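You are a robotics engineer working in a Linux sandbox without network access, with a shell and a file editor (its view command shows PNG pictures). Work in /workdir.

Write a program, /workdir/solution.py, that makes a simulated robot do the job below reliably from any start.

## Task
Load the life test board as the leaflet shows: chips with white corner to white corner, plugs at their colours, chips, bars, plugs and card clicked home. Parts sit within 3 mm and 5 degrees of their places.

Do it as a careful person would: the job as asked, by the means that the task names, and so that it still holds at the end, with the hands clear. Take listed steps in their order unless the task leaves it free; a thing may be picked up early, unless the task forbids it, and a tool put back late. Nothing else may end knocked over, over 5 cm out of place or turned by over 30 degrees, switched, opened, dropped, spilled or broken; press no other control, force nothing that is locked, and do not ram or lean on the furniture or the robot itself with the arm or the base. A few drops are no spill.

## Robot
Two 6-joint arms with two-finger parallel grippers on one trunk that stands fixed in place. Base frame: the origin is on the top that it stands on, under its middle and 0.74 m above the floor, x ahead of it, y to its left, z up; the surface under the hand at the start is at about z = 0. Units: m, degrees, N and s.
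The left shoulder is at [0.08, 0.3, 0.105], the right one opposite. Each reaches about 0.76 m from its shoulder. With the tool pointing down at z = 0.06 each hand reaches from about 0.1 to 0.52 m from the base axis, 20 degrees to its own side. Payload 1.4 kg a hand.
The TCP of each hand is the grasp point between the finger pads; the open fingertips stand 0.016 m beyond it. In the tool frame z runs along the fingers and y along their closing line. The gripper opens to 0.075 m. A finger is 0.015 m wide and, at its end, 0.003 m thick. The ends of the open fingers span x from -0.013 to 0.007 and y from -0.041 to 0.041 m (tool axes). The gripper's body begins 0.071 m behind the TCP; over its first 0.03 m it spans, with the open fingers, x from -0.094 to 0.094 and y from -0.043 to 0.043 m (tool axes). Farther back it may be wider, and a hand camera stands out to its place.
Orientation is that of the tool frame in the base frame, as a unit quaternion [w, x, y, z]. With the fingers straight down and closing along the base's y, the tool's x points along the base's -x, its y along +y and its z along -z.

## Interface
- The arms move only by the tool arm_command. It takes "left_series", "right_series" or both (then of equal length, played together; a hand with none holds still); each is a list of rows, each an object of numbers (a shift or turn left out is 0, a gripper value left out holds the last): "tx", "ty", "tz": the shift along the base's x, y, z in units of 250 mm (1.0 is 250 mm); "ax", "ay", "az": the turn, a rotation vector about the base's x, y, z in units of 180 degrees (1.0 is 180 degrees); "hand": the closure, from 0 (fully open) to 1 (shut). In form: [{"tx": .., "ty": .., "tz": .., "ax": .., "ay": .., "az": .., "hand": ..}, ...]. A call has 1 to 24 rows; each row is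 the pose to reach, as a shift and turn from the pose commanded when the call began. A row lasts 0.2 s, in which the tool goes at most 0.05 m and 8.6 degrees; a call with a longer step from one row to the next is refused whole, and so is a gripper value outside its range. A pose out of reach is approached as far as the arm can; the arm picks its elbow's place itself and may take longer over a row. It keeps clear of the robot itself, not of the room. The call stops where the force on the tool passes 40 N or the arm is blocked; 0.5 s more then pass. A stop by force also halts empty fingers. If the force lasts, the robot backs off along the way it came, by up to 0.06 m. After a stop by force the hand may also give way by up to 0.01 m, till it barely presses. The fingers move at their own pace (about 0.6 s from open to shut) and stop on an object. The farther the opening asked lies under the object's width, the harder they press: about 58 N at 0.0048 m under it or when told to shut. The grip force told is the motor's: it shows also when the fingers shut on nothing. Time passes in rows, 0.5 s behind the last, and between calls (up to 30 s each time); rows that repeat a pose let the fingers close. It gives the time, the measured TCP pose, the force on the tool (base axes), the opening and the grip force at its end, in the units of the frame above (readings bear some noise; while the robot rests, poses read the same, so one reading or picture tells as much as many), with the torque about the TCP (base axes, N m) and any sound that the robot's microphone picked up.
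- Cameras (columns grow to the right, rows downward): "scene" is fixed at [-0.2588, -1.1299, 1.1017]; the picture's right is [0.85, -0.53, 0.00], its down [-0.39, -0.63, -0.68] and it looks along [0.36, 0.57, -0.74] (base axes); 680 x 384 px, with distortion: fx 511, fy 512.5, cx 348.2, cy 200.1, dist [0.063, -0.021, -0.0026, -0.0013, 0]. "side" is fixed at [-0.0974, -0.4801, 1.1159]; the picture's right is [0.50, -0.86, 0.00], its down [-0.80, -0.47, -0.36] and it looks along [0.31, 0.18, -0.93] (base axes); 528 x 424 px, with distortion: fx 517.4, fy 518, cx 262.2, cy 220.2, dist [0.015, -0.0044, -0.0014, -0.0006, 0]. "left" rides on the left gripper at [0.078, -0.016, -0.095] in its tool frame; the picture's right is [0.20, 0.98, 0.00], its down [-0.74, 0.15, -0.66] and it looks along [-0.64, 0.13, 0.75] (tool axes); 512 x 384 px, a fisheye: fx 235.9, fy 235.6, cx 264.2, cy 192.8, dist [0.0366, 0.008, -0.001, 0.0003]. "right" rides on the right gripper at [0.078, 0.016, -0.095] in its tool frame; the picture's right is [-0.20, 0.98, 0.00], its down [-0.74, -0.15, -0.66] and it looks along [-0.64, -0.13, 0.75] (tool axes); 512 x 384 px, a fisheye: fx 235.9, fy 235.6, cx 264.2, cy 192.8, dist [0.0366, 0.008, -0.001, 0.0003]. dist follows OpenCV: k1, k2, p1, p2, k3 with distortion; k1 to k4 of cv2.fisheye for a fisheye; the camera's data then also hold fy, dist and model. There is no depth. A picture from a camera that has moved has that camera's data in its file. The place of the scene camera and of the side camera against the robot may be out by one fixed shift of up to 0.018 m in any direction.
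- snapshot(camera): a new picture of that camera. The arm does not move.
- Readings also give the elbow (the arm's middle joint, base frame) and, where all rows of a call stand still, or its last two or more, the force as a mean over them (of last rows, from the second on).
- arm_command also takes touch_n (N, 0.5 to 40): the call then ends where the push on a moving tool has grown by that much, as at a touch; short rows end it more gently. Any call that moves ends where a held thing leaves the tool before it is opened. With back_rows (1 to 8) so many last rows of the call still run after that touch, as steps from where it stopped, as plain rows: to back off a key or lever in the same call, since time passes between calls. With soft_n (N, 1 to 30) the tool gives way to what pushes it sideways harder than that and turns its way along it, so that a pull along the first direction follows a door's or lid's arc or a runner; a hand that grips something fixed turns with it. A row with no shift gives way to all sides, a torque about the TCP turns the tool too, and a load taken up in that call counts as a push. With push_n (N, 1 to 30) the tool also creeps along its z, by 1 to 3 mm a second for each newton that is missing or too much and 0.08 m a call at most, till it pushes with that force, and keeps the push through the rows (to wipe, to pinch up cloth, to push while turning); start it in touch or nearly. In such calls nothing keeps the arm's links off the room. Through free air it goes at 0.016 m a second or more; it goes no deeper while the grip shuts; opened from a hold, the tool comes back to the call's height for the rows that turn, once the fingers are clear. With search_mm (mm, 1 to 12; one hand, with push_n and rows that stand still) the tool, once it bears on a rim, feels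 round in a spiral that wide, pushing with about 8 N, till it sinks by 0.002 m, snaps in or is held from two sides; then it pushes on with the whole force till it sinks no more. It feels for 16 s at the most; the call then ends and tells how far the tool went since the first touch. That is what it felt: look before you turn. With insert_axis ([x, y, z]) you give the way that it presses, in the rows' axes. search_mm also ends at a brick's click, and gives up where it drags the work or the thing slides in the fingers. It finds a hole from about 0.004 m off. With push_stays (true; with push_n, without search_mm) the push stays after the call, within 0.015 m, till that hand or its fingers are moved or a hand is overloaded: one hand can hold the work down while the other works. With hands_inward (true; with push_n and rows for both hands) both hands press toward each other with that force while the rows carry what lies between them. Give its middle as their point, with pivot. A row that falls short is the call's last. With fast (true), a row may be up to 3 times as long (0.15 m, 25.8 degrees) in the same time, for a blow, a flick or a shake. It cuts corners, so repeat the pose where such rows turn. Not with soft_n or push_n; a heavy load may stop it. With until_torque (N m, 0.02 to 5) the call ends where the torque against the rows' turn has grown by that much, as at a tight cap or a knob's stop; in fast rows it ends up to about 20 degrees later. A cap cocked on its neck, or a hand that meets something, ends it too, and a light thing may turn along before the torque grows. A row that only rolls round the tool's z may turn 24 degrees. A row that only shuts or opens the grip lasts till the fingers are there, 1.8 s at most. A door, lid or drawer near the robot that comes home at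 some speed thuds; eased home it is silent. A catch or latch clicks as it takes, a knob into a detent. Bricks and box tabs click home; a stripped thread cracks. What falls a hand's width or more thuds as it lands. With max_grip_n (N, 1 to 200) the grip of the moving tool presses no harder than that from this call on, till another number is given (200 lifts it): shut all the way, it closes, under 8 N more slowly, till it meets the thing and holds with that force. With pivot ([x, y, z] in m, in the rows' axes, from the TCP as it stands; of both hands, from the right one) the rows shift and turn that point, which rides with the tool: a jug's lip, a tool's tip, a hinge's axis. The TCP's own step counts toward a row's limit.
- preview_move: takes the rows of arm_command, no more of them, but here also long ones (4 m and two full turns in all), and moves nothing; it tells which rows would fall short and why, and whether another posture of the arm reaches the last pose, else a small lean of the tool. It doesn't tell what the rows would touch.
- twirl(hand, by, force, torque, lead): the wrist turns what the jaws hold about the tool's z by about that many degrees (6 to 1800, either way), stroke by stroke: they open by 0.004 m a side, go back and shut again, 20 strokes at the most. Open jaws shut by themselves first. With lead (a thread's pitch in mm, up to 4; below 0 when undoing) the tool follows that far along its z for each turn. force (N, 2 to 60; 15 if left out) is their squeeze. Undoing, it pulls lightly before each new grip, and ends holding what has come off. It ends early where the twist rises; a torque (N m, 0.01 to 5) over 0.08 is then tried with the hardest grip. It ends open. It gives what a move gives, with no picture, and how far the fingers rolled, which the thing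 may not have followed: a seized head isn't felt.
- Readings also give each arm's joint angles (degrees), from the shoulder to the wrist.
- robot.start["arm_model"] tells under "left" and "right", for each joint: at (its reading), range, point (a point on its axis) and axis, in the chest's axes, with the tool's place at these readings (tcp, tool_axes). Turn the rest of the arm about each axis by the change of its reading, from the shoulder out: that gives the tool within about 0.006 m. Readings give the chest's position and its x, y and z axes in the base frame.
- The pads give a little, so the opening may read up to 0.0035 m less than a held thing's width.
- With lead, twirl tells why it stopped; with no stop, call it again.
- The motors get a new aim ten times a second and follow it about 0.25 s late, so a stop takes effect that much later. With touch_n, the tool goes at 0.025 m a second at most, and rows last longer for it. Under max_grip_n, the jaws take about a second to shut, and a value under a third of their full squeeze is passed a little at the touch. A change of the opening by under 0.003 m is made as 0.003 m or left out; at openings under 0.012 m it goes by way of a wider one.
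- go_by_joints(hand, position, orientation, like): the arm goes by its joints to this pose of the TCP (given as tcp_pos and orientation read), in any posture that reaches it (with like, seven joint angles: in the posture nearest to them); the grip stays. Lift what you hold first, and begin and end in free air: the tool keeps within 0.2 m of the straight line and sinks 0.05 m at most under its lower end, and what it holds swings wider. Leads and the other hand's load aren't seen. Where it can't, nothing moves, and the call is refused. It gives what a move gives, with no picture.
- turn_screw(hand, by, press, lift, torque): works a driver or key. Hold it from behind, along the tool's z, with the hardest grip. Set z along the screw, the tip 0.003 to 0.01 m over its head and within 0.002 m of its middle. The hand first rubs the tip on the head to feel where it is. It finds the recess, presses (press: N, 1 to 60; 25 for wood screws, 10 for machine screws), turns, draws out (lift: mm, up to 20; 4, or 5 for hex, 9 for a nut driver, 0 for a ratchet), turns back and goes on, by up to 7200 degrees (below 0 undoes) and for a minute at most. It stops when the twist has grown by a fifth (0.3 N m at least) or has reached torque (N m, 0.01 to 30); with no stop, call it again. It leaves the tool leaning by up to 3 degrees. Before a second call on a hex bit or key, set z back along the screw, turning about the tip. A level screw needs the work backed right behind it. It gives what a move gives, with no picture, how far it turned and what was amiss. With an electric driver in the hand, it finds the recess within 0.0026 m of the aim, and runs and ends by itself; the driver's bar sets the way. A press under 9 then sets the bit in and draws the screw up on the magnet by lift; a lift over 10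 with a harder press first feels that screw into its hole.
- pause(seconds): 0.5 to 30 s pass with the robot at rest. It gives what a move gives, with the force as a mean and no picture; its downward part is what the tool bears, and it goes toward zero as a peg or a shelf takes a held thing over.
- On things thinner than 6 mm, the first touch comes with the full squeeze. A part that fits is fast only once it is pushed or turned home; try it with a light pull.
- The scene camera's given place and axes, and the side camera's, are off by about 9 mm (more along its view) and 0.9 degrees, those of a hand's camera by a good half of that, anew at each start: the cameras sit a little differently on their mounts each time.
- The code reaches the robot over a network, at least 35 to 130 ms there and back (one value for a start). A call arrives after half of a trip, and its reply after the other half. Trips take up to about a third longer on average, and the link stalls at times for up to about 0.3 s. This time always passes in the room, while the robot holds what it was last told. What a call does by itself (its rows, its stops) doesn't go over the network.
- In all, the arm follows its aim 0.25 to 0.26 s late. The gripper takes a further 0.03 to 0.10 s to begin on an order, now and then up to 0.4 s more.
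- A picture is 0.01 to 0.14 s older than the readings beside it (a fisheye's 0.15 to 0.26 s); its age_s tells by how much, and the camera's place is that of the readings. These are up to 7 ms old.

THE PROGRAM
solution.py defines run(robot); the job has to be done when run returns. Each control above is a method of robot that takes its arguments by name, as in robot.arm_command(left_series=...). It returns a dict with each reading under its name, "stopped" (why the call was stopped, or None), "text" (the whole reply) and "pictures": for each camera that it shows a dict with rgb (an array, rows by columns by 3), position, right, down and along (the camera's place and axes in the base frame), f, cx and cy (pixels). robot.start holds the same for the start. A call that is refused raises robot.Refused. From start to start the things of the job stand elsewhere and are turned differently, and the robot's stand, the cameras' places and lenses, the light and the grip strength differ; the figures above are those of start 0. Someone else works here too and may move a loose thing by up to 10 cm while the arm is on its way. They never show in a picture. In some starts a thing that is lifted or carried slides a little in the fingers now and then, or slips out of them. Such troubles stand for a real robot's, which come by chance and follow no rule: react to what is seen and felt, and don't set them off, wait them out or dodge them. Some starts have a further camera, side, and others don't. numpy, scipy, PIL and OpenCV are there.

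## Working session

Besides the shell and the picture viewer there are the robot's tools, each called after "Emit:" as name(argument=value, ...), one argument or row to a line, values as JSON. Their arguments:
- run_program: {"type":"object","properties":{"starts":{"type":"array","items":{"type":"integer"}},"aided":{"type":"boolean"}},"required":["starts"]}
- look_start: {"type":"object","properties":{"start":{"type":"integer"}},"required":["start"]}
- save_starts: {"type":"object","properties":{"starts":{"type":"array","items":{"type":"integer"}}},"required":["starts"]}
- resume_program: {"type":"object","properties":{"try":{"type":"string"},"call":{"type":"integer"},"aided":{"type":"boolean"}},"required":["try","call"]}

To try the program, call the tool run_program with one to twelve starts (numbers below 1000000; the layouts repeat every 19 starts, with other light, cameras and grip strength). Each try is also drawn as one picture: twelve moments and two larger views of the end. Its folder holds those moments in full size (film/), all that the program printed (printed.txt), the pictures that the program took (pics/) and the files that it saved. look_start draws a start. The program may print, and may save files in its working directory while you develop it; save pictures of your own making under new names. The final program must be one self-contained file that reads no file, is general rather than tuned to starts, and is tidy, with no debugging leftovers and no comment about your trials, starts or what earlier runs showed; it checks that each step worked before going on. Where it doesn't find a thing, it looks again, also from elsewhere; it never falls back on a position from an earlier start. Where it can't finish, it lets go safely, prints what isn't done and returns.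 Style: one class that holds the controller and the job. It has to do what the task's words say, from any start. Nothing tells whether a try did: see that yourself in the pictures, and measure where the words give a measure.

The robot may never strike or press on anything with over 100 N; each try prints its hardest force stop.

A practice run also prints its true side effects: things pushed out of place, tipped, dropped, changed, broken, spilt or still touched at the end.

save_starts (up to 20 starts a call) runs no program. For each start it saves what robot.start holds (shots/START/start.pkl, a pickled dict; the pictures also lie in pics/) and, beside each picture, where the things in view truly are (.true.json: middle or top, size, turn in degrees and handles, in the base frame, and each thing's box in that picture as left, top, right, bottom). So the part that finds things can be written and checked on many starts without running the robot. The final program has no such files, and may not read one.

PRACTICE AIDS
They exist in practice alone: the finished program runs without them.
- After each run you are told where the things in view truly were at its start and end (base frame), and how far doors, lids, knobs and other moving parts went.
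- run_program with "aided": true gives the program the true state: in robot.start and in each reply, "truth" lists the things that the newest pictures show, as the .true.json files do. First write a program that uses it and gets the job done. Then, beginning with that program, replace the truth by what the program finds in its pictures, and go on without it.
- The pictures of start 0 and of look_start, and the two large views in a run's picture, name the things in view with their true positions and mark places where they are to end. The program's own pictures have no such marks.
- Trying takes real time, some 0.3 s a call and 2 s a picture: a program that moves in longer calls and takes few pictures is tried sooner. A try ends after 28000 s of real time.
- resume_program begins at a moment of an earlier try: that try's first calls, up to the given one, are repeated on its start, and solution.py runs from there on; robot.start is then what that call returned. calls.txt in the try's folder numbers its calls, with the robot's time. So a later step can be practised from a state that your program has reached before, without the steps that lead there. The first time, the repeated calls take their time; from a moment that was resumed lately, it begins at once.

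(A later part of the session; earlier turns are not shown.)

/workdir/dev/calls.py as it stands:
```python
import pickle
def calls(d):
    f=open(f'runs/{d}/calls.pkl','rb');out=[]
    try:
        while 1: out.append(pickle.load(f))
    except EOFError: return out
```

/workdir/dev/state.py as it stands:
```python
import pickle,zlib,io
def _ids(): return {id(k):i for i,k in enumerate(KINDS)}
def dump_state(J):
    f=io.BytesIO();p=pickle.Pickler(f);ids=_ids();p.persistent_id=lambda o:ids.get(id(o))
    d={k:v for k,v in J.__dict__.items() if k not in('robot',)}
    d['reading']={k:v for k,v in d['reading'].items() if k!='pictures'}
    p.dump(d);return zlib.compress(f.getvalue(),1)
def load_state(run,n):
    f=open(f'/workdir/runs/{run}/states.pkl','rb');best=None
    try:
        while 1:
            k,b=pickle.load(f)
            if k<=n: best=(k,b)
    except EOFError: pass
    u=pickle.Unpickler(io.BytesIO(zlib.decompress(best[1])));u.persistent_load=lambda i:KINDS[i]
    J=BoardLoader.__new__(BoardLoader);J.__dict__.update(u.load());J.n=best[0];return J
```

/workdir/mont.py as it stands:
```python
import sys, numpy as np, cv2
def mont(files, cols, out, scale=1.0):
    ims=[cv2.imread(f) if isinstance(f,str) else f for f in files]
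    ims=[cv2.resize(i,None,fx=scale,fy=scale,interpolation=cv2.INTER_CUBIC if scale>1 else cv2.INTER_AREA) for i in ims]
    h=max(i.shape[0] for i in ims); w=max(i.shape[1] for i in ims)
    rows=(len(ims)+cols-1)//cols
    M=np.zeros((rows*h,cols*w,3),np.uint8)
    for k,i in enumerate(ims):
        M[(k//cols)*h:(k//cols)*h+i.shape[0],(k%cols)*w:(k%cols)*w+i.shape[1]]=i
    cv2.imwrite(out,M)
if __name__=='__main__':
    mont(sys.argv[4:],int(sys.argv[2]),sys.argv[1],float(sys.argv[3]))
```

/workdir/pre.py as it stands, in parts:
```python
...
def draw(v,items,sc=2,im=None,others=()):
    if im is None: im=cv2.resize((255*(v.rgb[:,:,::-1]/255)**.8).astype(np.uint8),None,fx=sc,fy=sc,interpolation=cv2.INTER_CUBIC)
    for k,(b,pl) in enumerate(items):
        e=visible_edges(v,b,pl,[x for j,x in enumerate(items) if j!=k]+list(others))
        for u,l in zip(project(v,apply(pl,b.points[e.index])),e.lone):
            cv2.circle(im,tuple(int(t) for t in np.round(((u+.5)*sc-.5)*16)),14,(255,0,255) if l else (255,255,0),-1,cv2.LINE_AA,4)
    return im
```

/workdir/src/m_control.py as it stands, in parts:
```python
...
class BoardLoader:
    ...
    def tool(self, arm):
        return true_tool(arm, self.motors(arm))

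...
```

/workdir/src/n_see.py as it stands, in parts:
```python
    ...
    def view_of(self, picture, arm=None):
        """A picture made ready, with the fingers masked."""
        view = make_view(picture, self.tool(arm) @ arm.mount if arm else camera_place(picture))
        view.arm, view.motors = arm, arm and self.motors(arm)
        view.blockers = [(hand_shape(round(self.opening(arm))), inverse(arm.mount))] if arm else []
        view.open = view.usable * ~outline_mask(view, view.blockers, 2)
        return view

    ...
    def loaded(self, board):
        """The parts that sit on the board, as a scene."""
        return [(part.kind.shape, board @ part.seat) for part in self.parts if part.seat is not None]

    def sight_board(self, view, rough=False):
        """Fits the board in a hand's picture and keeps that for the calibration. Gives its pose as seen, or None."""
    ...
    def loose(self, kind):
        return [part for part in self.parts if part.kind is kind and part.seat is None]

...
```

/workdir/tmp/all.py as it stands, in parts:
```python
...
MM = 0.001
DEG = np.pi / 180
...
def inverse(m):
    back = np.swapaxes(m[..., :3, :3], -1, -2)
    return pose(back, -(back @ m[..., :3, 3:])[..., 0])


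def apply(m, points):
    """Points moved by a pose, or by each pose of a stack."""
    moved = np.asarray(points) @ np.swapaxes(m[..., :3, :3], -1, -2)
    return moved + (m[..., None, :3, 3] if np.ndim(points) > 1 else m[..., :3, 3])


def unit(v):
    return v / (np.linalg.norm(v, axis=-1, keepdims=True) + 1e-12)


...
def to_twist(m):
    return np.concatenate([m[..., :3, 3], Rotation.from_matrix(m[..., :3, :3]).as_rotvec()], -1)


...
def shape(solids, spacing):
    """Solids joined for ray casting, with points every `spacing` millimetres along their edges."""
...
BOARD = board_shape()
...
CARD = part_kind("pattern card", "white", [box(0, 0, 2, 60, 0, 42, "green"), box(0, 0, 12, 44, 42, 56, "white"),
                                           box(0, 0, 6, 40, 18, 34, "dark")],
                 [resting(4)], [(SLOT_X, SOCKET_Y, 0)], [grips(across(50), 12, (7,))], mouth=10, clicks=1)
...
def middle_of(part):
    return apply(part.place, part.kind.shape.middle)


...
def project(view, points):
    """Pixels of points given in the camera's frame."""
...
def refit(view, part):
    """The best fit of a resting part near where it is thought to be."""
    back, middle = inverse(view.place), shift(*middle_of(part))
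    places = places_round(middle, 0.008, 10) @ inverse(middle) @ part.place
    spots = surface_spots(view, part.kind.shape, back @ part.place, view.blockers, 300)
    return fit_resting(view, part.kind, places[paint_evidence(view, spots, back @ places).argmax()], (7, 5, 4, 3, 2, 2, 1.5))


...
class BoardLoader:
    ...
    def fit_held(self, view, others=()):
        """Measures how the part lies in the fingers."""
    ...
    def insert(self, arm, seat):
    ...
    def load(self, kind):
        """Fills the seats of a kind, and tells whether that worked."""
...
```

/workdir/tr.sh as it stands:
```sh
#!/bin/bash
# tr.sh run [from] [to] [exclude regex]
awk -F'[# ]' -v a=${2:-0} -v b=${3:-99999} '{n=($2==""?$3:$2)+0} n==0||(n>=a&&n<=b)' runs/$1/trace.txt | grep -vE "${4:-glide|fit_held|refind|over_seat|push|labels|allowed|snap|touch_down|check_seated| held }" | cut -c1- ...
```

```bash
cd /workdir && W=150 ./tr.sh 017_start19 655 675 "labels|allowed" | grep '^ *#' | cut -c1-110; echo;  W=150 ./tr.sh 017_start21 440 466 "labels|allowed" | grep '^ *#'| cut -c1-110; echo; W=150 ./tr.sh 017_start20 0 9999 "glide|fit_held|refind|over_seat|push|labels|allowed| held " | grep '^ *#' | cut -c1-130 | head -70
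```

```text
#655 t817 fit_held [-0.2 -0.2 -0. -0.3 0.2 -0.] w11.1 m0.76
#655 t817 over_seat [3.1 3.2 10.9 -0. 0.1 -0.1] m0.76
#655 t817 touch_down pattern card RIM [3.1 3.2 0.9 -0. 0.1 -0.1]
#656 t818 glide touch off [-0. -0.5 1.] rot [0.1 -0. 0.1] F [0.5, -2.1, -0.6]
#658 t819 fit_held [-0.1 0.1 0.2 -0.2 0.2 -0.] w11.1 m0.68
#658 t819 over_seat [2.9 2.7 19.8 0.1 0.1 -0.2] m0.68
#659 t820 glide free off [0.6 0.1 1.5] rot [-0. -0.5 -0.1] F [-0.3, 0.6, 0.1]
#660 t821 glide free off [0.2 0.5 -1.3] rot [-0.1 0.4 -0.] F [0.1, -0.4, 0.4]
#661 t822 glide touch off [0.6 -0.9 2.6] rot [0.2 -0.2 -0.1] F [0.7, -0.6, 1.6]
#663 t823 fit_held [-0.1 -0.4 -0.2 -0.3 0. -0.1] w11.1 m0.95
#663 t823 over_seat [-0.5 -1.5 7.4 -0.3 -0. 0.2] m0.95
#663 t823 touch_down pattern card [-0.5 -1.5 -2.6 -0.3 -0. 0.2]
#664 t825 glide touch off [0.5 -0.6 9.2] rot [0.2 -0.5 -0.2] F [2.6, 0.0, 9.3]
#666 t826 fit_held [-0.1 -0. -0. -0.1 0.2 0.1] w11.1 m0.86
#666 t826 over_seat [-0.6 -1.1 7.7 -0.3 0.4 0.4] m0.86
#667 t827 push 10N off [0.4 0.3 -0.1] F [0.3, 0.7, 8.6]
#668 t828 push 18N off [0.7 0.5 -0.5] F [1.4, 1.4, 16.0]
#669 t830 push 25N off [1.3 0.8 -1.1] F [0.6, 0.7, 21.4]
#670 t831 push 31N off [4.4 0.7 -6.3] F [2.7, 0.3, 23.5]
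#671 t832 push 36N off [5.8 0.9 -8.5] F [2.1, -1.1, 29.4]
#672 t835 push 0N off [2.8 -0.5 -4.7] F [0.9, -0.1, -0.1]
#674 t836 fit_held [-0.7 3.2 4.7 3.1 1.3 0.8] w11.1 m0.63
#674 t836 over_seat [-1.4 -1.3 7. 2.4 1.1 1.2] m0.63
#675 t838 glide touch off [0.2 -0.1 1.1] rot [0.1 -0.3 -0.1] F [0.1, 0.0, -0.6]
#675 TROUBLE Trouble('the part jams in its guides') < load step insert

#440 t587 glide free off [-0.6 0.2 -1.] rot [-0.1 0.1 -0.1] F [-0.5, 0.5, -1.1]
#442 t588 fit_held [-0.1 -0.4 -0. -0.4 0.1 0.2] w11.2 m0.90
#442 t588 over_seat [0. 1.7 19. 1.6 -0.2 0.1] m0.90
#443 t589 glide free off [-0.1 -0. -0.8] rot [-0.2 0.4 -0.] F [1.2, -1.1, 1.4]
#444 t590 glide free off [0.6 0.3 0.2] rot [-0.1 -0.2 -0.1] F [1.2, -0.5, 0.1]
#445 t592 glide touch off [0.5 -0.8 2.3] rot [0.4 -0.2 -0.] F [1.7, -0.1, 5.0]
#447 t593 fit_held [0.1 -2.2 -0.8 -2.1 -0.2 0.4] w11.0 m0.84
#447 t593 over_seat [2.9 -0.1 6.8 -1.8 0.1 0.5] m0.84
#447 t593 touch_down pattern card RIM [2.8 -0.4 -3.2 -1.8 0.1 0.5]
#448 t594 glide touch off [0.9 0.3 -0.1] rot [-0. -0.1 -0.1] F [-0.2, 0.4, -0.6]
#450 t595 fit_held [-0. -0.1 0.1 -0.2 0.1 0.4] w11.0 m0.84
#450 t595 over_seat [2. 2.4 18.7 -0.2 0.5 0.4] m0.84
#451 t596 glide free off [0.3 0.4 1.] rot [0.4 -0.4 0.] F [-2.1, 1.7, -1.7]
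#452 t597 glide free off [-0.2 -1.5 0.5] rot [0.3 -0.1 0.] F [0.3, -0.8, -0.1]
#453 t599 glide touch off [1.1 0.5 2.3] rot [0.1 -0. -0.2] F [-0.7, -1.1, 2.3]
#455 t600 fit_held [-0. -1.4 -0.5 -1.3 -0.1 0.2] w11.0 m0.92
#455 t600 over_seat [-0.6 -1.2 7.8 -1. -0. -0.] m0.92
#455 t600 touch_down pattern card [-0.6 -1.4 -2.2 -1. -0. -0.]
#456 t601 glide touch off [0.4 -0.9 7.9] rot [0.7 -0.3 -0.3] F [-0.7, -0.1, 5.6]
#458 t602 fit_held [-0. -1.2 -0.4 -1.1 -0. 0.3] w11.0 m0.93
#458 t602 over_seat [-0.6 -1.1 6.2 -0.2 0.6 0.5] m0.93
#459 t604 push 10N off [0.3 0.7 -1.3] F [-0.2, 0.4, 8.1]
 #460 arm_command {'heard': 'snap'}
#460 t605 push 18N off [-0.2 0.5 -6.2] F [-0.4, 1.0, 13.1]
#461 t607 push 0N off [-0.1 0.3 -4.1] F [1.5, -0.1, 0.0]
#463 t608 fit_held [-0. -1.1 -0.3 -1. -0.1 0.2] w11.2 m0.87
#463 t608 over_seat [-0.6 -0.8 0.8 0.3 0.2 0.4] m0.87
#465 t611 glide touch off [1.3 -0.2 0.2] rot [0.3 -0.2 -0.] F [-1.0, -0.9, -0.4]

#44 t43 survey board (239,-349,0,y-90) leaflet (558,-286,0,y-96) chi(145,-121,12,y-104)0.79 chi(163,-48,12,y-103)0.78 chi(127,-195
#44 t43 plan white plug (9,-547,7,y-98) price 17.1 right skew0 open44 w26 tilt 35>55 to (120,-595,0,y60) spot
#69 t88 plan white plug (120,-595,0,y60) price 2.1 right skew0 open32 w14 tilt 0>0 to (188,-429,18,y90) seat
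#96 t116 touch_down white plug RIM [3.7 2.1 -2.6 -0.1 -0.1 0.7]
#104 t122 touch_down white plug [0.7 -0.6 -1.1 -0.6 0.1 0.4]
#112 t129 touch_down white plug [1.5 0.6 -1.1 -0.1 -0.4 -0.]
#120 t135 touch_down white plug [1.4 1. -0.7 0.1 -0.4 0.2]
#128 t142 touch_down white plug [-1.6 0.1 -2. -0.2 0.3 -0.2]
 #134 arm_command {'heard': 'snap'}
#139 t154 plan yellow plug (95,-470,7,y-13) price 21.7 right skew0 open44 w26 tilt 35>55 to (120,-595,0,y60) spot
#196 t218 survey board (239,-349,0,y-90) leaflet (563,-287,0,y-96) whi(188,-428,18,y90)0.77 chi(163,-47,12,y-104)0.78 chi(146,-120
#196 t218 plan yellow plug (92,-476,7,y-14) price 24.0 right skew0 open44 w26 tilt 35>55 to (85,-665,0,y0) spot
#221 t256 plan yellow plug (50,-595,0,y30) price 5.9 right skew0 open32 w14 tilt 7>7 to (188,-348,18,y90) seat
#248 t291 touch_down yellow plug RIM [3.6 3.3 -2.3 0.3 0. 0.2]
#256 t298 touch_down yellow plug [0.9 0.8 -0.4 -0.3 0.1 -0.3]
#264 t304 touch_down yellow plug [1.2 0.4 -0.5 0.2 -0.1 -0.3]
#272 t311 touch_down yellow plug [2.2 2. 0. 0.4 -0.4 -0.2]
#280 t317 touch_down yellow plug [1.9 0.8 -0.8 -0.3 -0.2 -0.3]
#288 t324 touch_down yellow plug [0.6 2.1 0. 0.1 -0.2 0.1]
#296 t330 touch_down yellow plug [1.3 2. 0. 0.4 -0.4 -0.2]
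#304 t337 touch_down yellow plug [1.8 2. -0. 0.4 -0.3 -0.]
#312 t344 touch_down yellow plug [1.9 2.1 -0.2 0.1 -0. -0.1]
#320 t350 touch_down yellow plug [1.1 1. -0.9 0.1 -0.1 -0.3]
#328 t357 touch_down yellow plug [1.2 2.6 -0.1 0.3 0. -0.1]
#336 t363 touch_down yellow plug [0.9 0.6 -0.8 -0. 0.1 -0.]
#337 TROUBLE Trouble("the part doesn't enter its seat") < load step insert enter
#350 t380 touch_down yellow plug RIM [2.6 3. -0.2 -0.1 0.2 0.1]
#358 t386 touch_down yellow plug [1.2 0.5 -0.5 -0.1 0. -0.2]
#366 t393 touch_down yellow plug [2.1 1.1 -0.4 0.1 -0. 0.]
#374 t400 touch_down yellow plug [1.9 0.8 -0.5 0.1 -0.2 0.1]
#382 t407 touch_down yellow plug [1.5 1.7 0.2 0.3 -0.2 -0.1]
#390 t413 touch_down yellow plug [1.9 2.4 0. 0.4 -0.4 0.2]
#398 t420 touch_down yellow plug [-0.9 -0. -2.2 -0.3 0.3 0.2]
 #404 arm_command {'heard': 'snap'}
#409 t433 plan red plug (-36,-586,7,y-12) price 23.0 right skew0 open46 w28 tilt 0>0 to (136,-674,7,y-120) spot
#432 t467 plan red plug (136,-604,7,y-120) price 17.6 right skew0 open44 w26 tilt 49>41 to (85,-595,0,y90) spot
#454 t501 plan red plug (85,-595,0,y90) price 4.3 right skew0 open32 w14 tilt 14>14 to (189,-268,18,y-90) seat
#482 t536 touch_down red plug RIM [2.8 2.2 -2. -0.1 0.1 0.3]
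#490 t542 touch_down red plug [1.2 0.1 -0.5 0.2 0.3 0.2]
#498 t549 touch_down red plug [-0.3 -0.4 -2.4 -0.1 0.3 -0.1]
 #504 arm_command {'heard': 'snap'}
#509 t563 plan pattern card (359,-574,4,y56) price 1.7 right skew0 open30 w12 tilt 7>7 to (255,-483,18,y90) seat
#536 t590 touch_down pattern card RIM [3.7 2.7 -2.6 0. -0.2 0.2]
#544 t597 touch_down pattern card [-0.3 -0.5 -0.3 -1.5 0.7 -0.4]
#552 t603 touch_down pattern card [-0.4 -1.5 -1.6 -1. 0. 0.1]
#560 t610 touch_down pattern card [-0.3 1.5 -1.4 -0.1 0.1 -0.6]
#568 t617 touch_down pattern card [-0.2 -0.9 -2.1 -0.1 0. 0.4]
#580 TROUBLE Trouble('the part jams in its guides') < load step insert
#592 t641 touch_down pattern card RIM [3.6 3.1 -0.5 -0.1 -0. -0.]
#600 t648 touch_down pattern card [-0.8 -0.9 -0.2 -0.7 0.7 -0.8]
#608 t654 touch_down pattern card [0.6 -0.1 0. -0.1 0.3 0.]
#616 t660 touch_down pattern card [1.6 0.8 -0. -0.4 0.4 0.2]
#624 t667 touch_down pattern card [-0.4 -0.6 -0.3 -0.4 0.6 -0.9]
#632 t674 touch_down pattern card [-0.3 0.2 -0.4 0.2 0.3 -0.1]
#640 t680 touch_down pattern card [-0.3 -0.1 -0.3 -0.1 0.5 -0.1]
#648 t687 touch_down pattern card [-0. 1.5 -0.4 0.4 0.1 -0.3]
#656 t693 touch_down pattern card [0.3 -0.4 -0.1 -0.3 0.2 -0.3]
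#664 t700 touch_down pattern card [-0.6 -1.1 -0.5 -0.1 0.1 0.]
#672 t706 touch_down pattern card [0.1 -0.1 -0.3 0.2 0.1 -0.1]
#680 t713 touch_down pattern card [1.2 0.4 0.3 0.1 0.2 0.1]
#681 TROUBLE Trouble("the part doesn't enter its seat") < load step insert enter
```

```bash
cd /workdir && cat >> dev/state.py <<'E'
sys.path.insert(0,'/workdir/dev')
from calls import calls
_C={}
def view_at(run,n,J=None):
    if run not in _C: _C.clear();_C[run]=calls(run)
    C=_C[run];J=J or load_state(run,n)
    while C[n][0]!='snapshot': n-=1
    J.reading=C[n-1][2];side=C[n][1]['camera'];arm=J.arms[side=='right']
    return J,arm,J.view_of(C[n][2]['pictures'][side],arm)
def tw(m): t=to_twist(m);return np.r_[t[:3]/MM,t[3:]/DEG].round(1)
def crop(im,uv,sc,w=70,h=None):
    h=h or w;u,v=(int(t) for t in uv);P=np.pad(im,((h*sc,h*sc),(w*sc,w*sc),(0,0)));return P[v*sc:(v+2*h)*sc,u*sc:(u+2*w)*sc]
E
cat > tmp/u2.py <<'E'
exec(open('pre.py').read());exec(open('dev/state.py').read())
ims=[]
for run,n in (('017_start20',672),('017_start21',458),('017_start19',666)):
    J,arm,v=view_at(run,n);p=arm.held
    b=inverse(v.place)@J.sight_board(v);J.fit_held(v,[(BOARD,b)]+J.loaded(b));J.fit_held(v,[(BOARD,b)]+J.loaded(b))
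    seat=b@CARD.seats[0];print(tw(inverse(seat)@p.sight),p.scale)
    uv=project(v,apply(p.sight,np.array([0,0,.025])))
    ims+=[crop(draw(v,[],5),uv,5,42,60),crop(draw(v,[(BOARD,b),(CARD.shape,p.sight)],5),uv,5,42,60)]
cv2.imwrite('tmp/o.png',np.vstack([np.hstack(ims[0::2]),np.hstack(ims[1::2])]))
import json
for t in json.load(open(sorted(glob.glob('shots/0/pics/*side*.true.json')+glob.glob('shots/0/*side*.true.json')+glob.glob('shots/0/**/*scene*.true.json',recursive=True))[0])):
    print(t) if isinstance(t,dict) and ('card' in str(t) or 'white' in str(t)) else None
E
python tmp/u2.py
```

```text
[  0.3   2.8   6.9  -0.3   0.1 179.9] 0.9811769891671532
[   0.7    2.1    3.2    0.8   -0.5 -179.6] 1.0
[   1.     3.     4.7    0.8    0.6 -179.6] 0.9710177545644545
```

View /workdir/tmp/o.png

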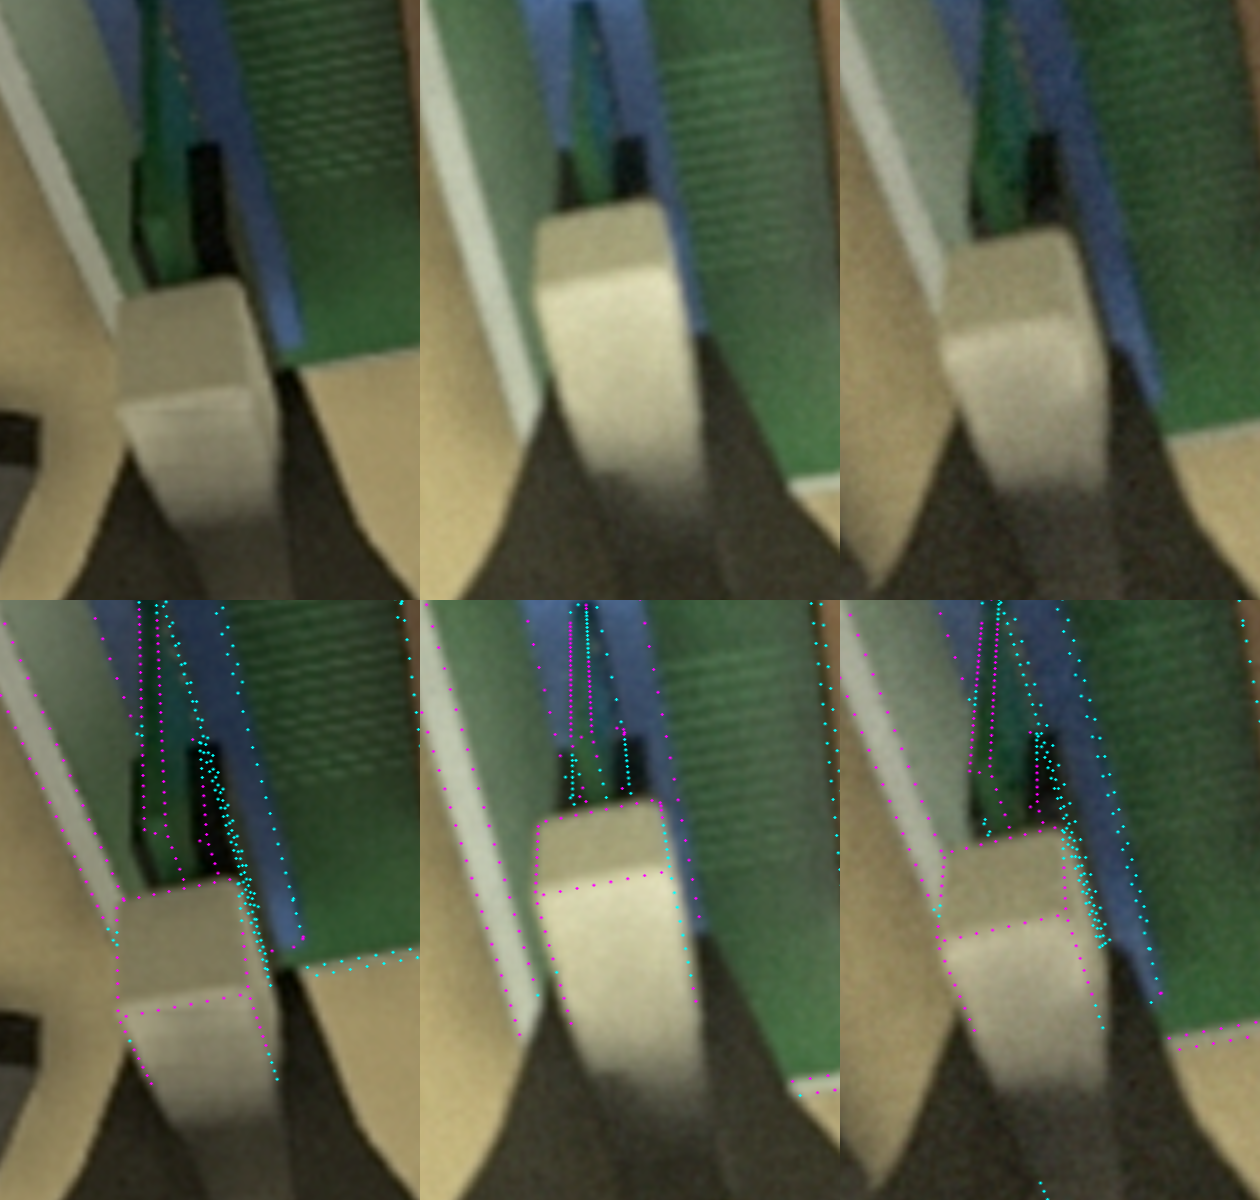

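```bash
cd /workdir && ls shots | head -30 | tr '\n' ' '; ls shots/0 shots/0/pics | head -30 | tr '\n' ' '; python - <<'E'
import json,glob
seen={}
for f in glob.glob('shots/*/**/*.true.json',recursive=True):
    d=json.load(open(f))
    for t in (d if isinstance(d,list) else list(d.values())[0]):
        n=t.get('name') or t.get('what')
        if n not in seen: seen[n]=1;print(t)
E
cat src/b_solid.py | sed -n 1,60p
```

```text
0 1 10 11 12 13 14 15 16 17 18 2 3 4 5 6 7 8 9 shots/0: pics start.pkl  shots/0/pics: 000_left.json 000_left.png 000_left.true.json 000_right.json 000_right.png 000_right.true.json 000_scene.json 000_scene.png 000_scene.true.json 000_side.json 000_side.png 000_side.true.json # ---------------------------------------------------------------- shapes made of convex solids

def loft(first, second, paint):
    """The solid between two outlines with as many corners each."""
    first, second = np.array(first) * MM, np.array(second) * MM
    corners = np.r_[first, second]
    edges = list(zip(second, np.roll(second, -1, 0)))
    if np.abs(second - first).max() > 0.2 * MM:
        edges += list(zip(first, np.roll(first, -1, 0))) + list(zip(first, second))
    rim = np.vstack([np.linspace(a, b, 5) for a, b in edges])
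    return Record(planes=np.unique(ConvexHull(corners).equations.round(8), axis=0), paint=paint, corners=corners,
                  edges=edges, rim=rim)


def prism(outline, bottom, top, paint):
    return loft(*([(x, y, z) for x, y in outline] for z in (bottom, top)), paint)


def box(x, y, width, depth, bottom, top, paint):
    outline = np.array([[-1, -1], [1, -1], [1, 1], [-1, 1]]) * (width / 2, depth / 2) + (x, y)
    return prism(outline, bottom, top, paint)


def disc(x, y, diameter, bottom, top, paint, sides=8):
    angles = (np.arange(sides) + 0.5) * 2 * np.pi / sides
    radius = diameter / (1 + np.cos(np.pi / sides))
    return prism(np.c_[x + radius * np.cos(angles), y + radius * np.sin(angles)], bottom, top, paint)


def corner_mark(x, y, size, height):
    return prism([[x, y], [x + size, y], [x, y + size]], height, height + 0.05, "white")


def walls(x, y, outer, inner, bottom, top, paint):
    """Four walls round a pocket."""
    thick = (np.array(outer) - inner) / 2
    away = (np.array(outer) + inner) / 4
    return [solid for s in (-1, 1) for solid in (
        box(x + s * away[0], y, thick[0], inner[1], bottom, top, paint),
        box(x, y + s * away[1], outer[0], thick[1], bottom, top, paint))]


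def shape(solids, spacing):
    """Solids joined for ray casting, with points every `spacing` millimetres along their edges."""
    points, tangents, owners = [np.zeros((0, 3))], [np.zeros((0, 3))], []
    for index, solid in enumerate(solids):
        for a, b in solid.edges if solid.paint != "hidden" else ():
            count = max(1, int(np.linalg.norm(b - a) / MM / spacing + 0.37))
            points.append(a + np.outer((np.arange(count) + 0.5) / count, b - a))
            tangents.append(np.tile(unit(b - a), (count, 1)))
            owners += [index] * count
    centres = np.array([(s.corners.min(0) + s.corners.max(0)) / 2 for s in solids])
    corners = np.vstack([s.corners for s in solids])
    return Record(solids=solids, points=np.vstack(points), tangents=np.vstack(tangents), owners=np.array(owners),
                  centres=centres, corners=corners, middle=(corners.min(0) + corners.max(0)) / 2,
                  radii=np.array([np.linalg.norm(s.corners - c, axis=1).max() for s, c in zip(solids, centres)]))


def skin(solids, spacing):
    """Points about `spacing` millimetres apart over the faces of solids."""Traceback (most recent call last):
  File "<stdin>", line 5, in <module>
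TypeError: 'float' object is not iterable
```

```bash
cd /workdir && cat src/d_vision.py | sed -n 60,211p; sed -n 60,96p src/b_solid.py
```

```text
    smooth = cv2.GaussianBlur(rgb, (0, 0), 0.6)
    view.table = table_colour(view, smooth[::4, ::4], grid[::4, ::4])
    view.light = (rgb / np.float32(view.table[1])) ** GAMMA
    tones = tone(smooth, view.table).astype(np.float32)
    likeness = np.array([paint_likeness(tones, *np.float32(line)) for line in PAINTS.values()])
    view.shares, view.bright = (likeness / (likeness.max(0) + np.float32(0.005))) ** 2, tones[..., 0] > 0.15
    return view


def paint_likeness(tones, *line):
    """Up to 1 for tones on a paint's line, which is twice as wide at its shaded end."""
    *line, width = line
    least = np.inf
    for first, second in zip(line, line[1:]):
        way, offset = (second - first) / width, (tones - first) / width
        along = offset @ way
        share = np.clip(along / (way @ way), 0, 1)
        gap = np.einsum("...i,...i", offset, offset) - share * (2 * along - share * (way @ way))
        least = np.minimum(least, gap / (1 + share) ** 2)
    return (1 + least / 6) ** np.float32(-4)


def table_colour(view, rgb, pixels):
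    """The commonest tan among the pixels that look at the work area."""
    rays = rays_of(view, pixels) @ view.place[:3, :3].T
    spots = view.place[:3, 3] - rays * (view.place[2, 3] / np.minimum(rays[..., 2:], -1e-3))
    tan = (np.abs(tone(rgb, np.array([1.14, 1, 0.65]) * rgb[..., 1:2] + 1e-3)[..., 1:]) < (0.12, 0.2)).all(-1)
    tan &= rgb[..., 1] > 55
    near = tan & (np.abs(spots[..., 0] - 0.25) < 0.25) & (np.abs(spots[..., 1]) < 0.7)
    colours = rgb[near if near.sum() > 100 else tan if tan.any() else ~tan]
    colour = np.median(colours, 0)
    for _ in range(3):
        close = (np.abs(tone(colours, colour)) < (0.2, 0.05, 0.08)).all(-1)
        colour = np.median(colours[close], 0) if close.any() else colour
    return colour


def share_of(view, paints, pixels):
    """For each row of pixels, the share of that row's paint."""
    shares = np.zeros(pixels.shape[:-1], np.float32)
    for paint in np.unique(paints[paints >= 0]):
        shares[paints == paint] = sample(view.shares[paint], pixels[paints == paint])
    return shares


def visible_edges(view, body, place, others, clear=2.0):
    """The edge points of a shape that show as a lone step in the picture, with the paint on each side."""
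    points = apply(place, body.points)
    pixels = project(view, points)
    along = project(view, points + 1e-4 * body.tangents @ place[:3, :3].T) - pixels
    chosen = np.flatnonzero((sample(view.usable, pixels) > 0.99) & (np.linalg.norm(along, axis=1) > 0.01))
    across = unit(along[chosen])[:, ::-1] * (1, -1)
    probes = pixels[chosen, None] + across[:, None] * np.array([-clear, -0.25, 0.25, clear])[:, None]
    hit = cast([(body, place)] + others + view.blockers, rays_of(view, probes.reshape(-1, 2)))
    depth, item, solid, paint = (v.reshape(-1, 4) for v in (hit.depth, hit.item, hit.solid, hit.paint))
    normal = hit.normal.reshape(-1, 4, 3)
    alike = (paint[:, 1:] == paint[:, :-1]) & (np.abs(normal[:, 1:] - normal[:, :-1]).sum(-1) < 0.3)
    distance = np.linalg.norm(points[chosen], axis=1)
    own = (item[:, 1:3] == 0) & (solid[:, 1:3] == body.owners[chosen, None])
    good = (own & (np.abs(depth[:, 1:3] - distance[:, None]) < 0.015 * distance[:, None])).any(1)
    good &= (depth[:, 1:3].min(1) > 0.985 * distance) & (paint != -2).all(1) & ~alike[:, 1]
    return Record(index=chosen[good], paints=paint[good][:, 1:3], lone=(alike[:, 0] & alike[:, 2])[good])


def find_edges(view, pixels, across, edges, reach):
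    """How far each edge lies from its pixel along `across`, and how clearly it shows there."""
    steps = np.arange(-reach - 2.5, reach + 2.6, 0.5)
    line = pixels[:, None] + across[:, None] * steps[:, None]
    offsets = steps[5:-5]

    def sides(profile):
        means = (profile[:, :-3] + profile[:, 1:-2] + profile[:, 2:-1] + profile[:, 3:]) / 4
        return means[:, :len(offsets)], means[:, -len(offsets):]

    if reach > 2:
        first = sides(share_of(view, edges.paints[:, 0], line))
        second = sides(share_of(view, edges.paints[:, 1], line))
        known = np.maximum((edges.paints >= 0).sum(1, keepdims=True), 1)
        score = (first[0] - first[1] + second[1] - second[0]) / known
        best = (score * np.exp(-0.5 * (offsets / reach) ** 2)).argmax(1)
        return offsets[best], np.clip(score[np.arange(len(best)), best] - 0.15, 0, 0.5) * 2
    along = across[:, None, ::-1] * (1, -1)
    profile = sum(sample(view.light, line + k * along, cv2.INTER_CUBIC) for k in (-1, 0, 1)) / 3
    slope = profile[:, 6:-4] - profile[:, 4:-6] + profile[:, 7:-3] - profile[:, 3:-7]
    strength = np.linalg.norm(slope, axis=-1)
    best = (strength[:, 1:-1] * np.exp(-0.125 * (offsets[1:-1] / reach) ** 2)).argmax(1) + 1
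    before, peak, after = (strength[np.arange(len(best)), best + k] for k in (-1, 0, 1))
    found = offsets[best] + 0.25 * (after - before) / np.maximum(2 * peak - before - after, 1e-6)
    clear = (peak >= before) & (peak >= after) & edges.lone
    level = np.linalg.norm(profile[np.arange(len(best)), best + 5], axis=-1) + 0.01
    return np.where(clear, found, 0), clear * np.clip((peak / level ** (1 - 1 / GAMMA) / GAMMA - 0.06) / 0.25, 0, 1)


def fit(view, body, place, sigma, others=(), reaches=(8, 6, 4, 3, 2, 2, 1.5), prior=None):
    """The pose in the camera's frame that lays a shape's edges on the picture's.

    It starts at `place` and is drawn towards `prior`, of which `sigma` is the spread in the shape's axes.
    """
    prior = place if prior is None else prior
    edges, result = None, Record(place=place, matched=0.0, count=0, information=np.zeros((6, 6)))
    for step, reach in enumerate(reaches):
        if step % 2 == 0 or edges is None:
            edges = visible_edges(view, body, place, list(others))
        if len(edges.index) < 8:
            return result
        local, tangents = body.points[edges.index], body.tangents[edges.index]
        pixels = project(view, apply(place, local))
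        moved = np.stack([project(view, apply(place, local + 1e-5 * e)) - pixels for e in np.eye(3)], -1) / 1e-5
        across = unit(np.einsum("nij,nj->ni", moved, tangents))[:, ::-1] * (1, -1)
        offsets, weights = find_edges(view, pixels, across, edges, reach)
        slope = np.einsum("ni,nij->nj", across, moved)
        jacobian = np.c_[slope, np.cross(local, slope)]
        gap, twist = to_twist(inverse(place) @ prior), np.zeros(6)
        noise = 0.5 if reach <= 2 else 0.35 * reach
        for scale in (3, 2, 1.4, 1, 1):
            errors = offsets - jacobian @ twist
            robust = weights / (1 + (errors / (scale * noise)) ** 2) ** 2 / noise ** 2
            information = jacobian.T @ (jacobian * robust[:, None])
            twist = np.linalg.solve(information + np.diag(sigma ** -2.0),
                                    jacobian.T @ (robust * offsets) + gap / sigma ** 2)
        place = place @ from_twist(twist)
        agree = (np.abs(errors) < 0.8) & (weights > 0.1)
        telling = edges.lone & (edges.paints[:, 0] != edges.paints[:, 1])
        result = Record(place=place, matched=agree[telling].mean() if telling.any() else 0.0, count=agree.sum(),
                        information=information, edges=edges, pixels=pixels + across * offsets[:, None],
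                        across=across, weights=weights, errors=errors)
    return result


def surface_spots(view, body, place, others=(), limit=400):
    """Points on the seen faces of a shape with their paints, and points just outside its outline."""
    pixels = project(view, apply(place, body.corners))
    low, high = pixels.min(0), pixels.max(0)
    rim = 0.12 * np.sqrt((high - low).prod()) + 1
    step = np.sqrt((high - low + 2 * rim).prod() / (2 * limit))
    grid = np.stack(np.meshgrid(*(np.arange(a - rim, b + rim, step) for a, b in zip(low, high))), -1)
    rays = rays_of(view, grid.reshape(-1, 2))
    hit = cast([(body, place)] + list(others), rays)
    inside = (hit.item == 0) & (hit.paint >= 0)
    size = 2 * int(round(rim / step)) + 1
    around = cv2.dilate(inside.reshape(grid.shape[:2]).astype(np.uint8), np.ones((size, size), np.uint8))
    outside = (around.ravel() > 0) & (hit.item < 0)
    back = inverse(place)
    return Record(points=apply(back, rays[inside] * hit.depth[inside, None]), paints=hit.paint[inside],
                  outside=apply(back, rays[outside] * np.linalg.norm(apply(place, body.corners.mean(0)))))


def camera_place(picture):
    axes = np.c_[picture["right"], picture["down"], picture["along"]]
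    return pose(Rotation.from_matrix(axes).as_matrix(), picture["position"])


    """Points about `spacing` millimetres apart over the faces of solids."""
    points = []
    for solid in solids:
        for a, b, c in solid.corners[ConvexHull(solid.corners).simplices]:
            count = int(max(np.linalg.norm(e) for e in (a - b, b - c, c - a)) / MM / spacing * 2) + 1
            u, v = (k / count for k in combinations(range(count + 1), range(count + 1)))
            points.append((a + np.outer(u, b - a) + np.outer(v, c - a))[u + v < 1.001])
    corners = np.vstack([solid.corners for solid in solids])
    points = np.vstack(points)
    first = np.unique(np.round(points / MM / spacing), axis=0, return_index=True)[1]
    return np.r_[np.unique(corners, axis=0), points[first]]


def cast(scene, rays):
    """What rays from the camera meet first. `scene` lists (shape, pose in the camera's frame)."""
    count = len(rays)
    hit = Record(depth=np.full(count, np.inf), item=np.full(count, -1), solid=np.full(count, -1),
                 paint=np.full(count, -1), normal=np.zeros((count, 3)))
    for item, (body, place) in enumerate(scene):
        origin, local = -place[:3, 3] @ place[:3, :3], rays @ place[:3, :3]
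        towards = body.centres - origin
        near = (towards ** 2).sum(1) - np.maximum(local @ towards.T, 0) ** 2 < body.radii ** 2
        for index in np.flatnonzero(near.any(0)):
            solid, chosen = body.solids[index], np.flatnonzero(near[:, index])
            slope = local[chosen] @ solid.planes[:, :3].T
            slope[np.abs(slope) < 1e-12] = 1e-12
            reach = -(solid.planes[:, :3] @ origin + solid.planes[:, 3]) / slope
            entering = np.where(slope < 0, reach, -np.inf)
            depth = entering.max(1)
            met = (depth > 0) & (depth < np.where(slope > 0, reach, np.inf).min(1)) & (depth < hit.depth[chosen])
            chosen = chosen[met]
            hit.depth[chosen], hit.item[chosen], hit.solid[chosen] = depth[met], item, index
            hit.paint[chosen] = PAINT_CODES[solid.paint]
            hit.normal[chosen] = solid.planes[entering[met].argmax(1), :3] @ place[:3, :3].T
    return hit
```

```bash
cd /workdir && python - <<'E'
import json,glob
seen={}
d=json.load(open('shots/0/pics/000_side.true.json'));print(d.keys())
for f in glob.glob('shots/*/pics/*.true.json'):
    d=json.load(open(f))
    for v in d.values():
      if isinstance(v,list):
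        for t in v:
          if isinstance(t,dict):
            n=t.get('name') or t.get('what')
            if n not in seen: seen[n]=1;print({k:v for k,v in t.items() if 'box' not in k})
E
cat > tmp/u2.py <<'E'
exec(open('pre.py').read());exec(open('dev/state.py').read())
ims=[]
for run in ('017_start19','017_start20','017_start21'):
    J=load_state(run,45);card=J.loose(CARD)[0];C=calls(run);_C[run]=C
    cand=[]
    for n in range(2,430):
        if C[n][0]=='snapshot' and C[n][1]['camera']=='right':
            J.reading=C[n-1][2];cam=J.tool(J.arms[1])@J.arms[1].mount;p=apply(inverse(cam),middle_of(card))
            d=np.linalg.norm(p);side=abs(unit(apply(inverse(card.place),cam[:3,3]))[0])
            if p[2]/d>.6: cand.append((d/(side+.3),n,d,side))
    cand.sort();done=[]
    for _,n,d,side in cand:
        if any(abs(n-m)<12 for m in done): continue
        done.append(n);J2,arm,v=view_at(run,n);card2=J2.loose(CARD)[0]
        f=refit(v,card2);pl=inverse(v.place)@f.seen;uv=project(v,apply(pl,CARD.shape.middle));print(run,n,round(d,3),round(side,2),f.score)
        ims.append(np.vstack([crop(draw(v,[],4),uv,4,50,45),crop(draw(v,[(CARD.shape,pl)],4),uv,4,50,45)]))
        if len(done)==2: break
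cv2.imwrite('tmp/o.png',np.vstack([np.hstack(ims[0::2]),np.hstack(ims[1::2])]))
E
python tmp/u2.py
```

```text
dict_keys(['time_s', 'things'])
{'name': 'heat sink', 'centre': [0.337, -0.102, 0.013], 'size': [0.044, 0.086, 0.026], 'yaw': -110.0, 'tilt': 0, 'foot_top_z': [0.0, 0.026]}
{'name': 'ceramic chip', 'centre': [0.235, 0.065, 0.017], 'size': [0.04, 0.04, 0.009], 'yaw': -90.0, 'tilt': 0, 'foot_top_z': [0.012, 0.021]}
{'name': 'clamp bar', 'centre': [0.27, -0.631, 0.006], 'size': [0.016, 0.086, 0.011], 'yaw': -103.0, 'tilt': 0, 'foot_top_z': [0.0, 0.011]}
{'name': 'red load plug', 'centre': [0.305, -0.693, 0.007], 'size': [0.026, 0.014, 0.028], 'yaw': 58.0, 'tilt': 90, 'foot_top_z': [0.0, 0.014]}
{'name': 'yellow load plug', 'centre': [0.1, -0.5, 0.007], 'size': [0.026, 0.014, 0.028], 'yaw': -3.0, 'tilt': 90, 'foot_top_z': [0.0, 0.014]}
{'name': 'white load plug', 'centre': [0.177, -0.607, 0.018], 'size': [0.026, 0.014, 0.028], 'yaw': -84.0, 'tilt': 0, 'foot_top_z': [0.004, 0.032]}
{'name': 'pattern card', 'centre': [0.257, -0.568, 0.032], 'size': [0.012, 0.06, 0.056], 'yaw': -82.0, 'tilt': 3, 'foot_top_z': [0.004, 0.06]}
{'name': 'board leaflet', 'centre': [0.566, -0.328, 0.133], 'size': [0.42, 0.193, 0.265], 'yaw': -78.0, 'tilt': 0, 'foot_top_z': [0.0, 0.265]}
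{'name': 'card block', 'centre': [0.257, -0.567, 0.007], 'size': [0.03, 0.08, 0.014], 'yaw': -82.0, 'tilt': 0, 'foot_top_z': [0.0, 0.014]}
{'name': 'chip stand', 'centre': [0.235, -0.01, 0.006], 'size': [0.21, 0.044, 0.012], 'yaw': -90.0, 'tilt': 0, 'foot_top_z': [0.0, 0.012]}
{'name': 'plug carrier', 'centre': [0.605, 0.435, 0.005], 'size': [0.156, 0.032, 0.01], 'yaw': 45.0, 'tilt': 0, 'foot_top_z': [0.0, 0.01]}
017_start19 358 0.324 0.88 0.0
017_start19 425 0.325 0.88 0.0
017_start20 137 0.288 0.33 0.6268930835869118
017_start20 104 0.293 0.32 0.613144539415932
017_start21 181 0.273 0.72 0.06691754867410674
017_start21 164 0.275 0.71 0.17325856443494558
```

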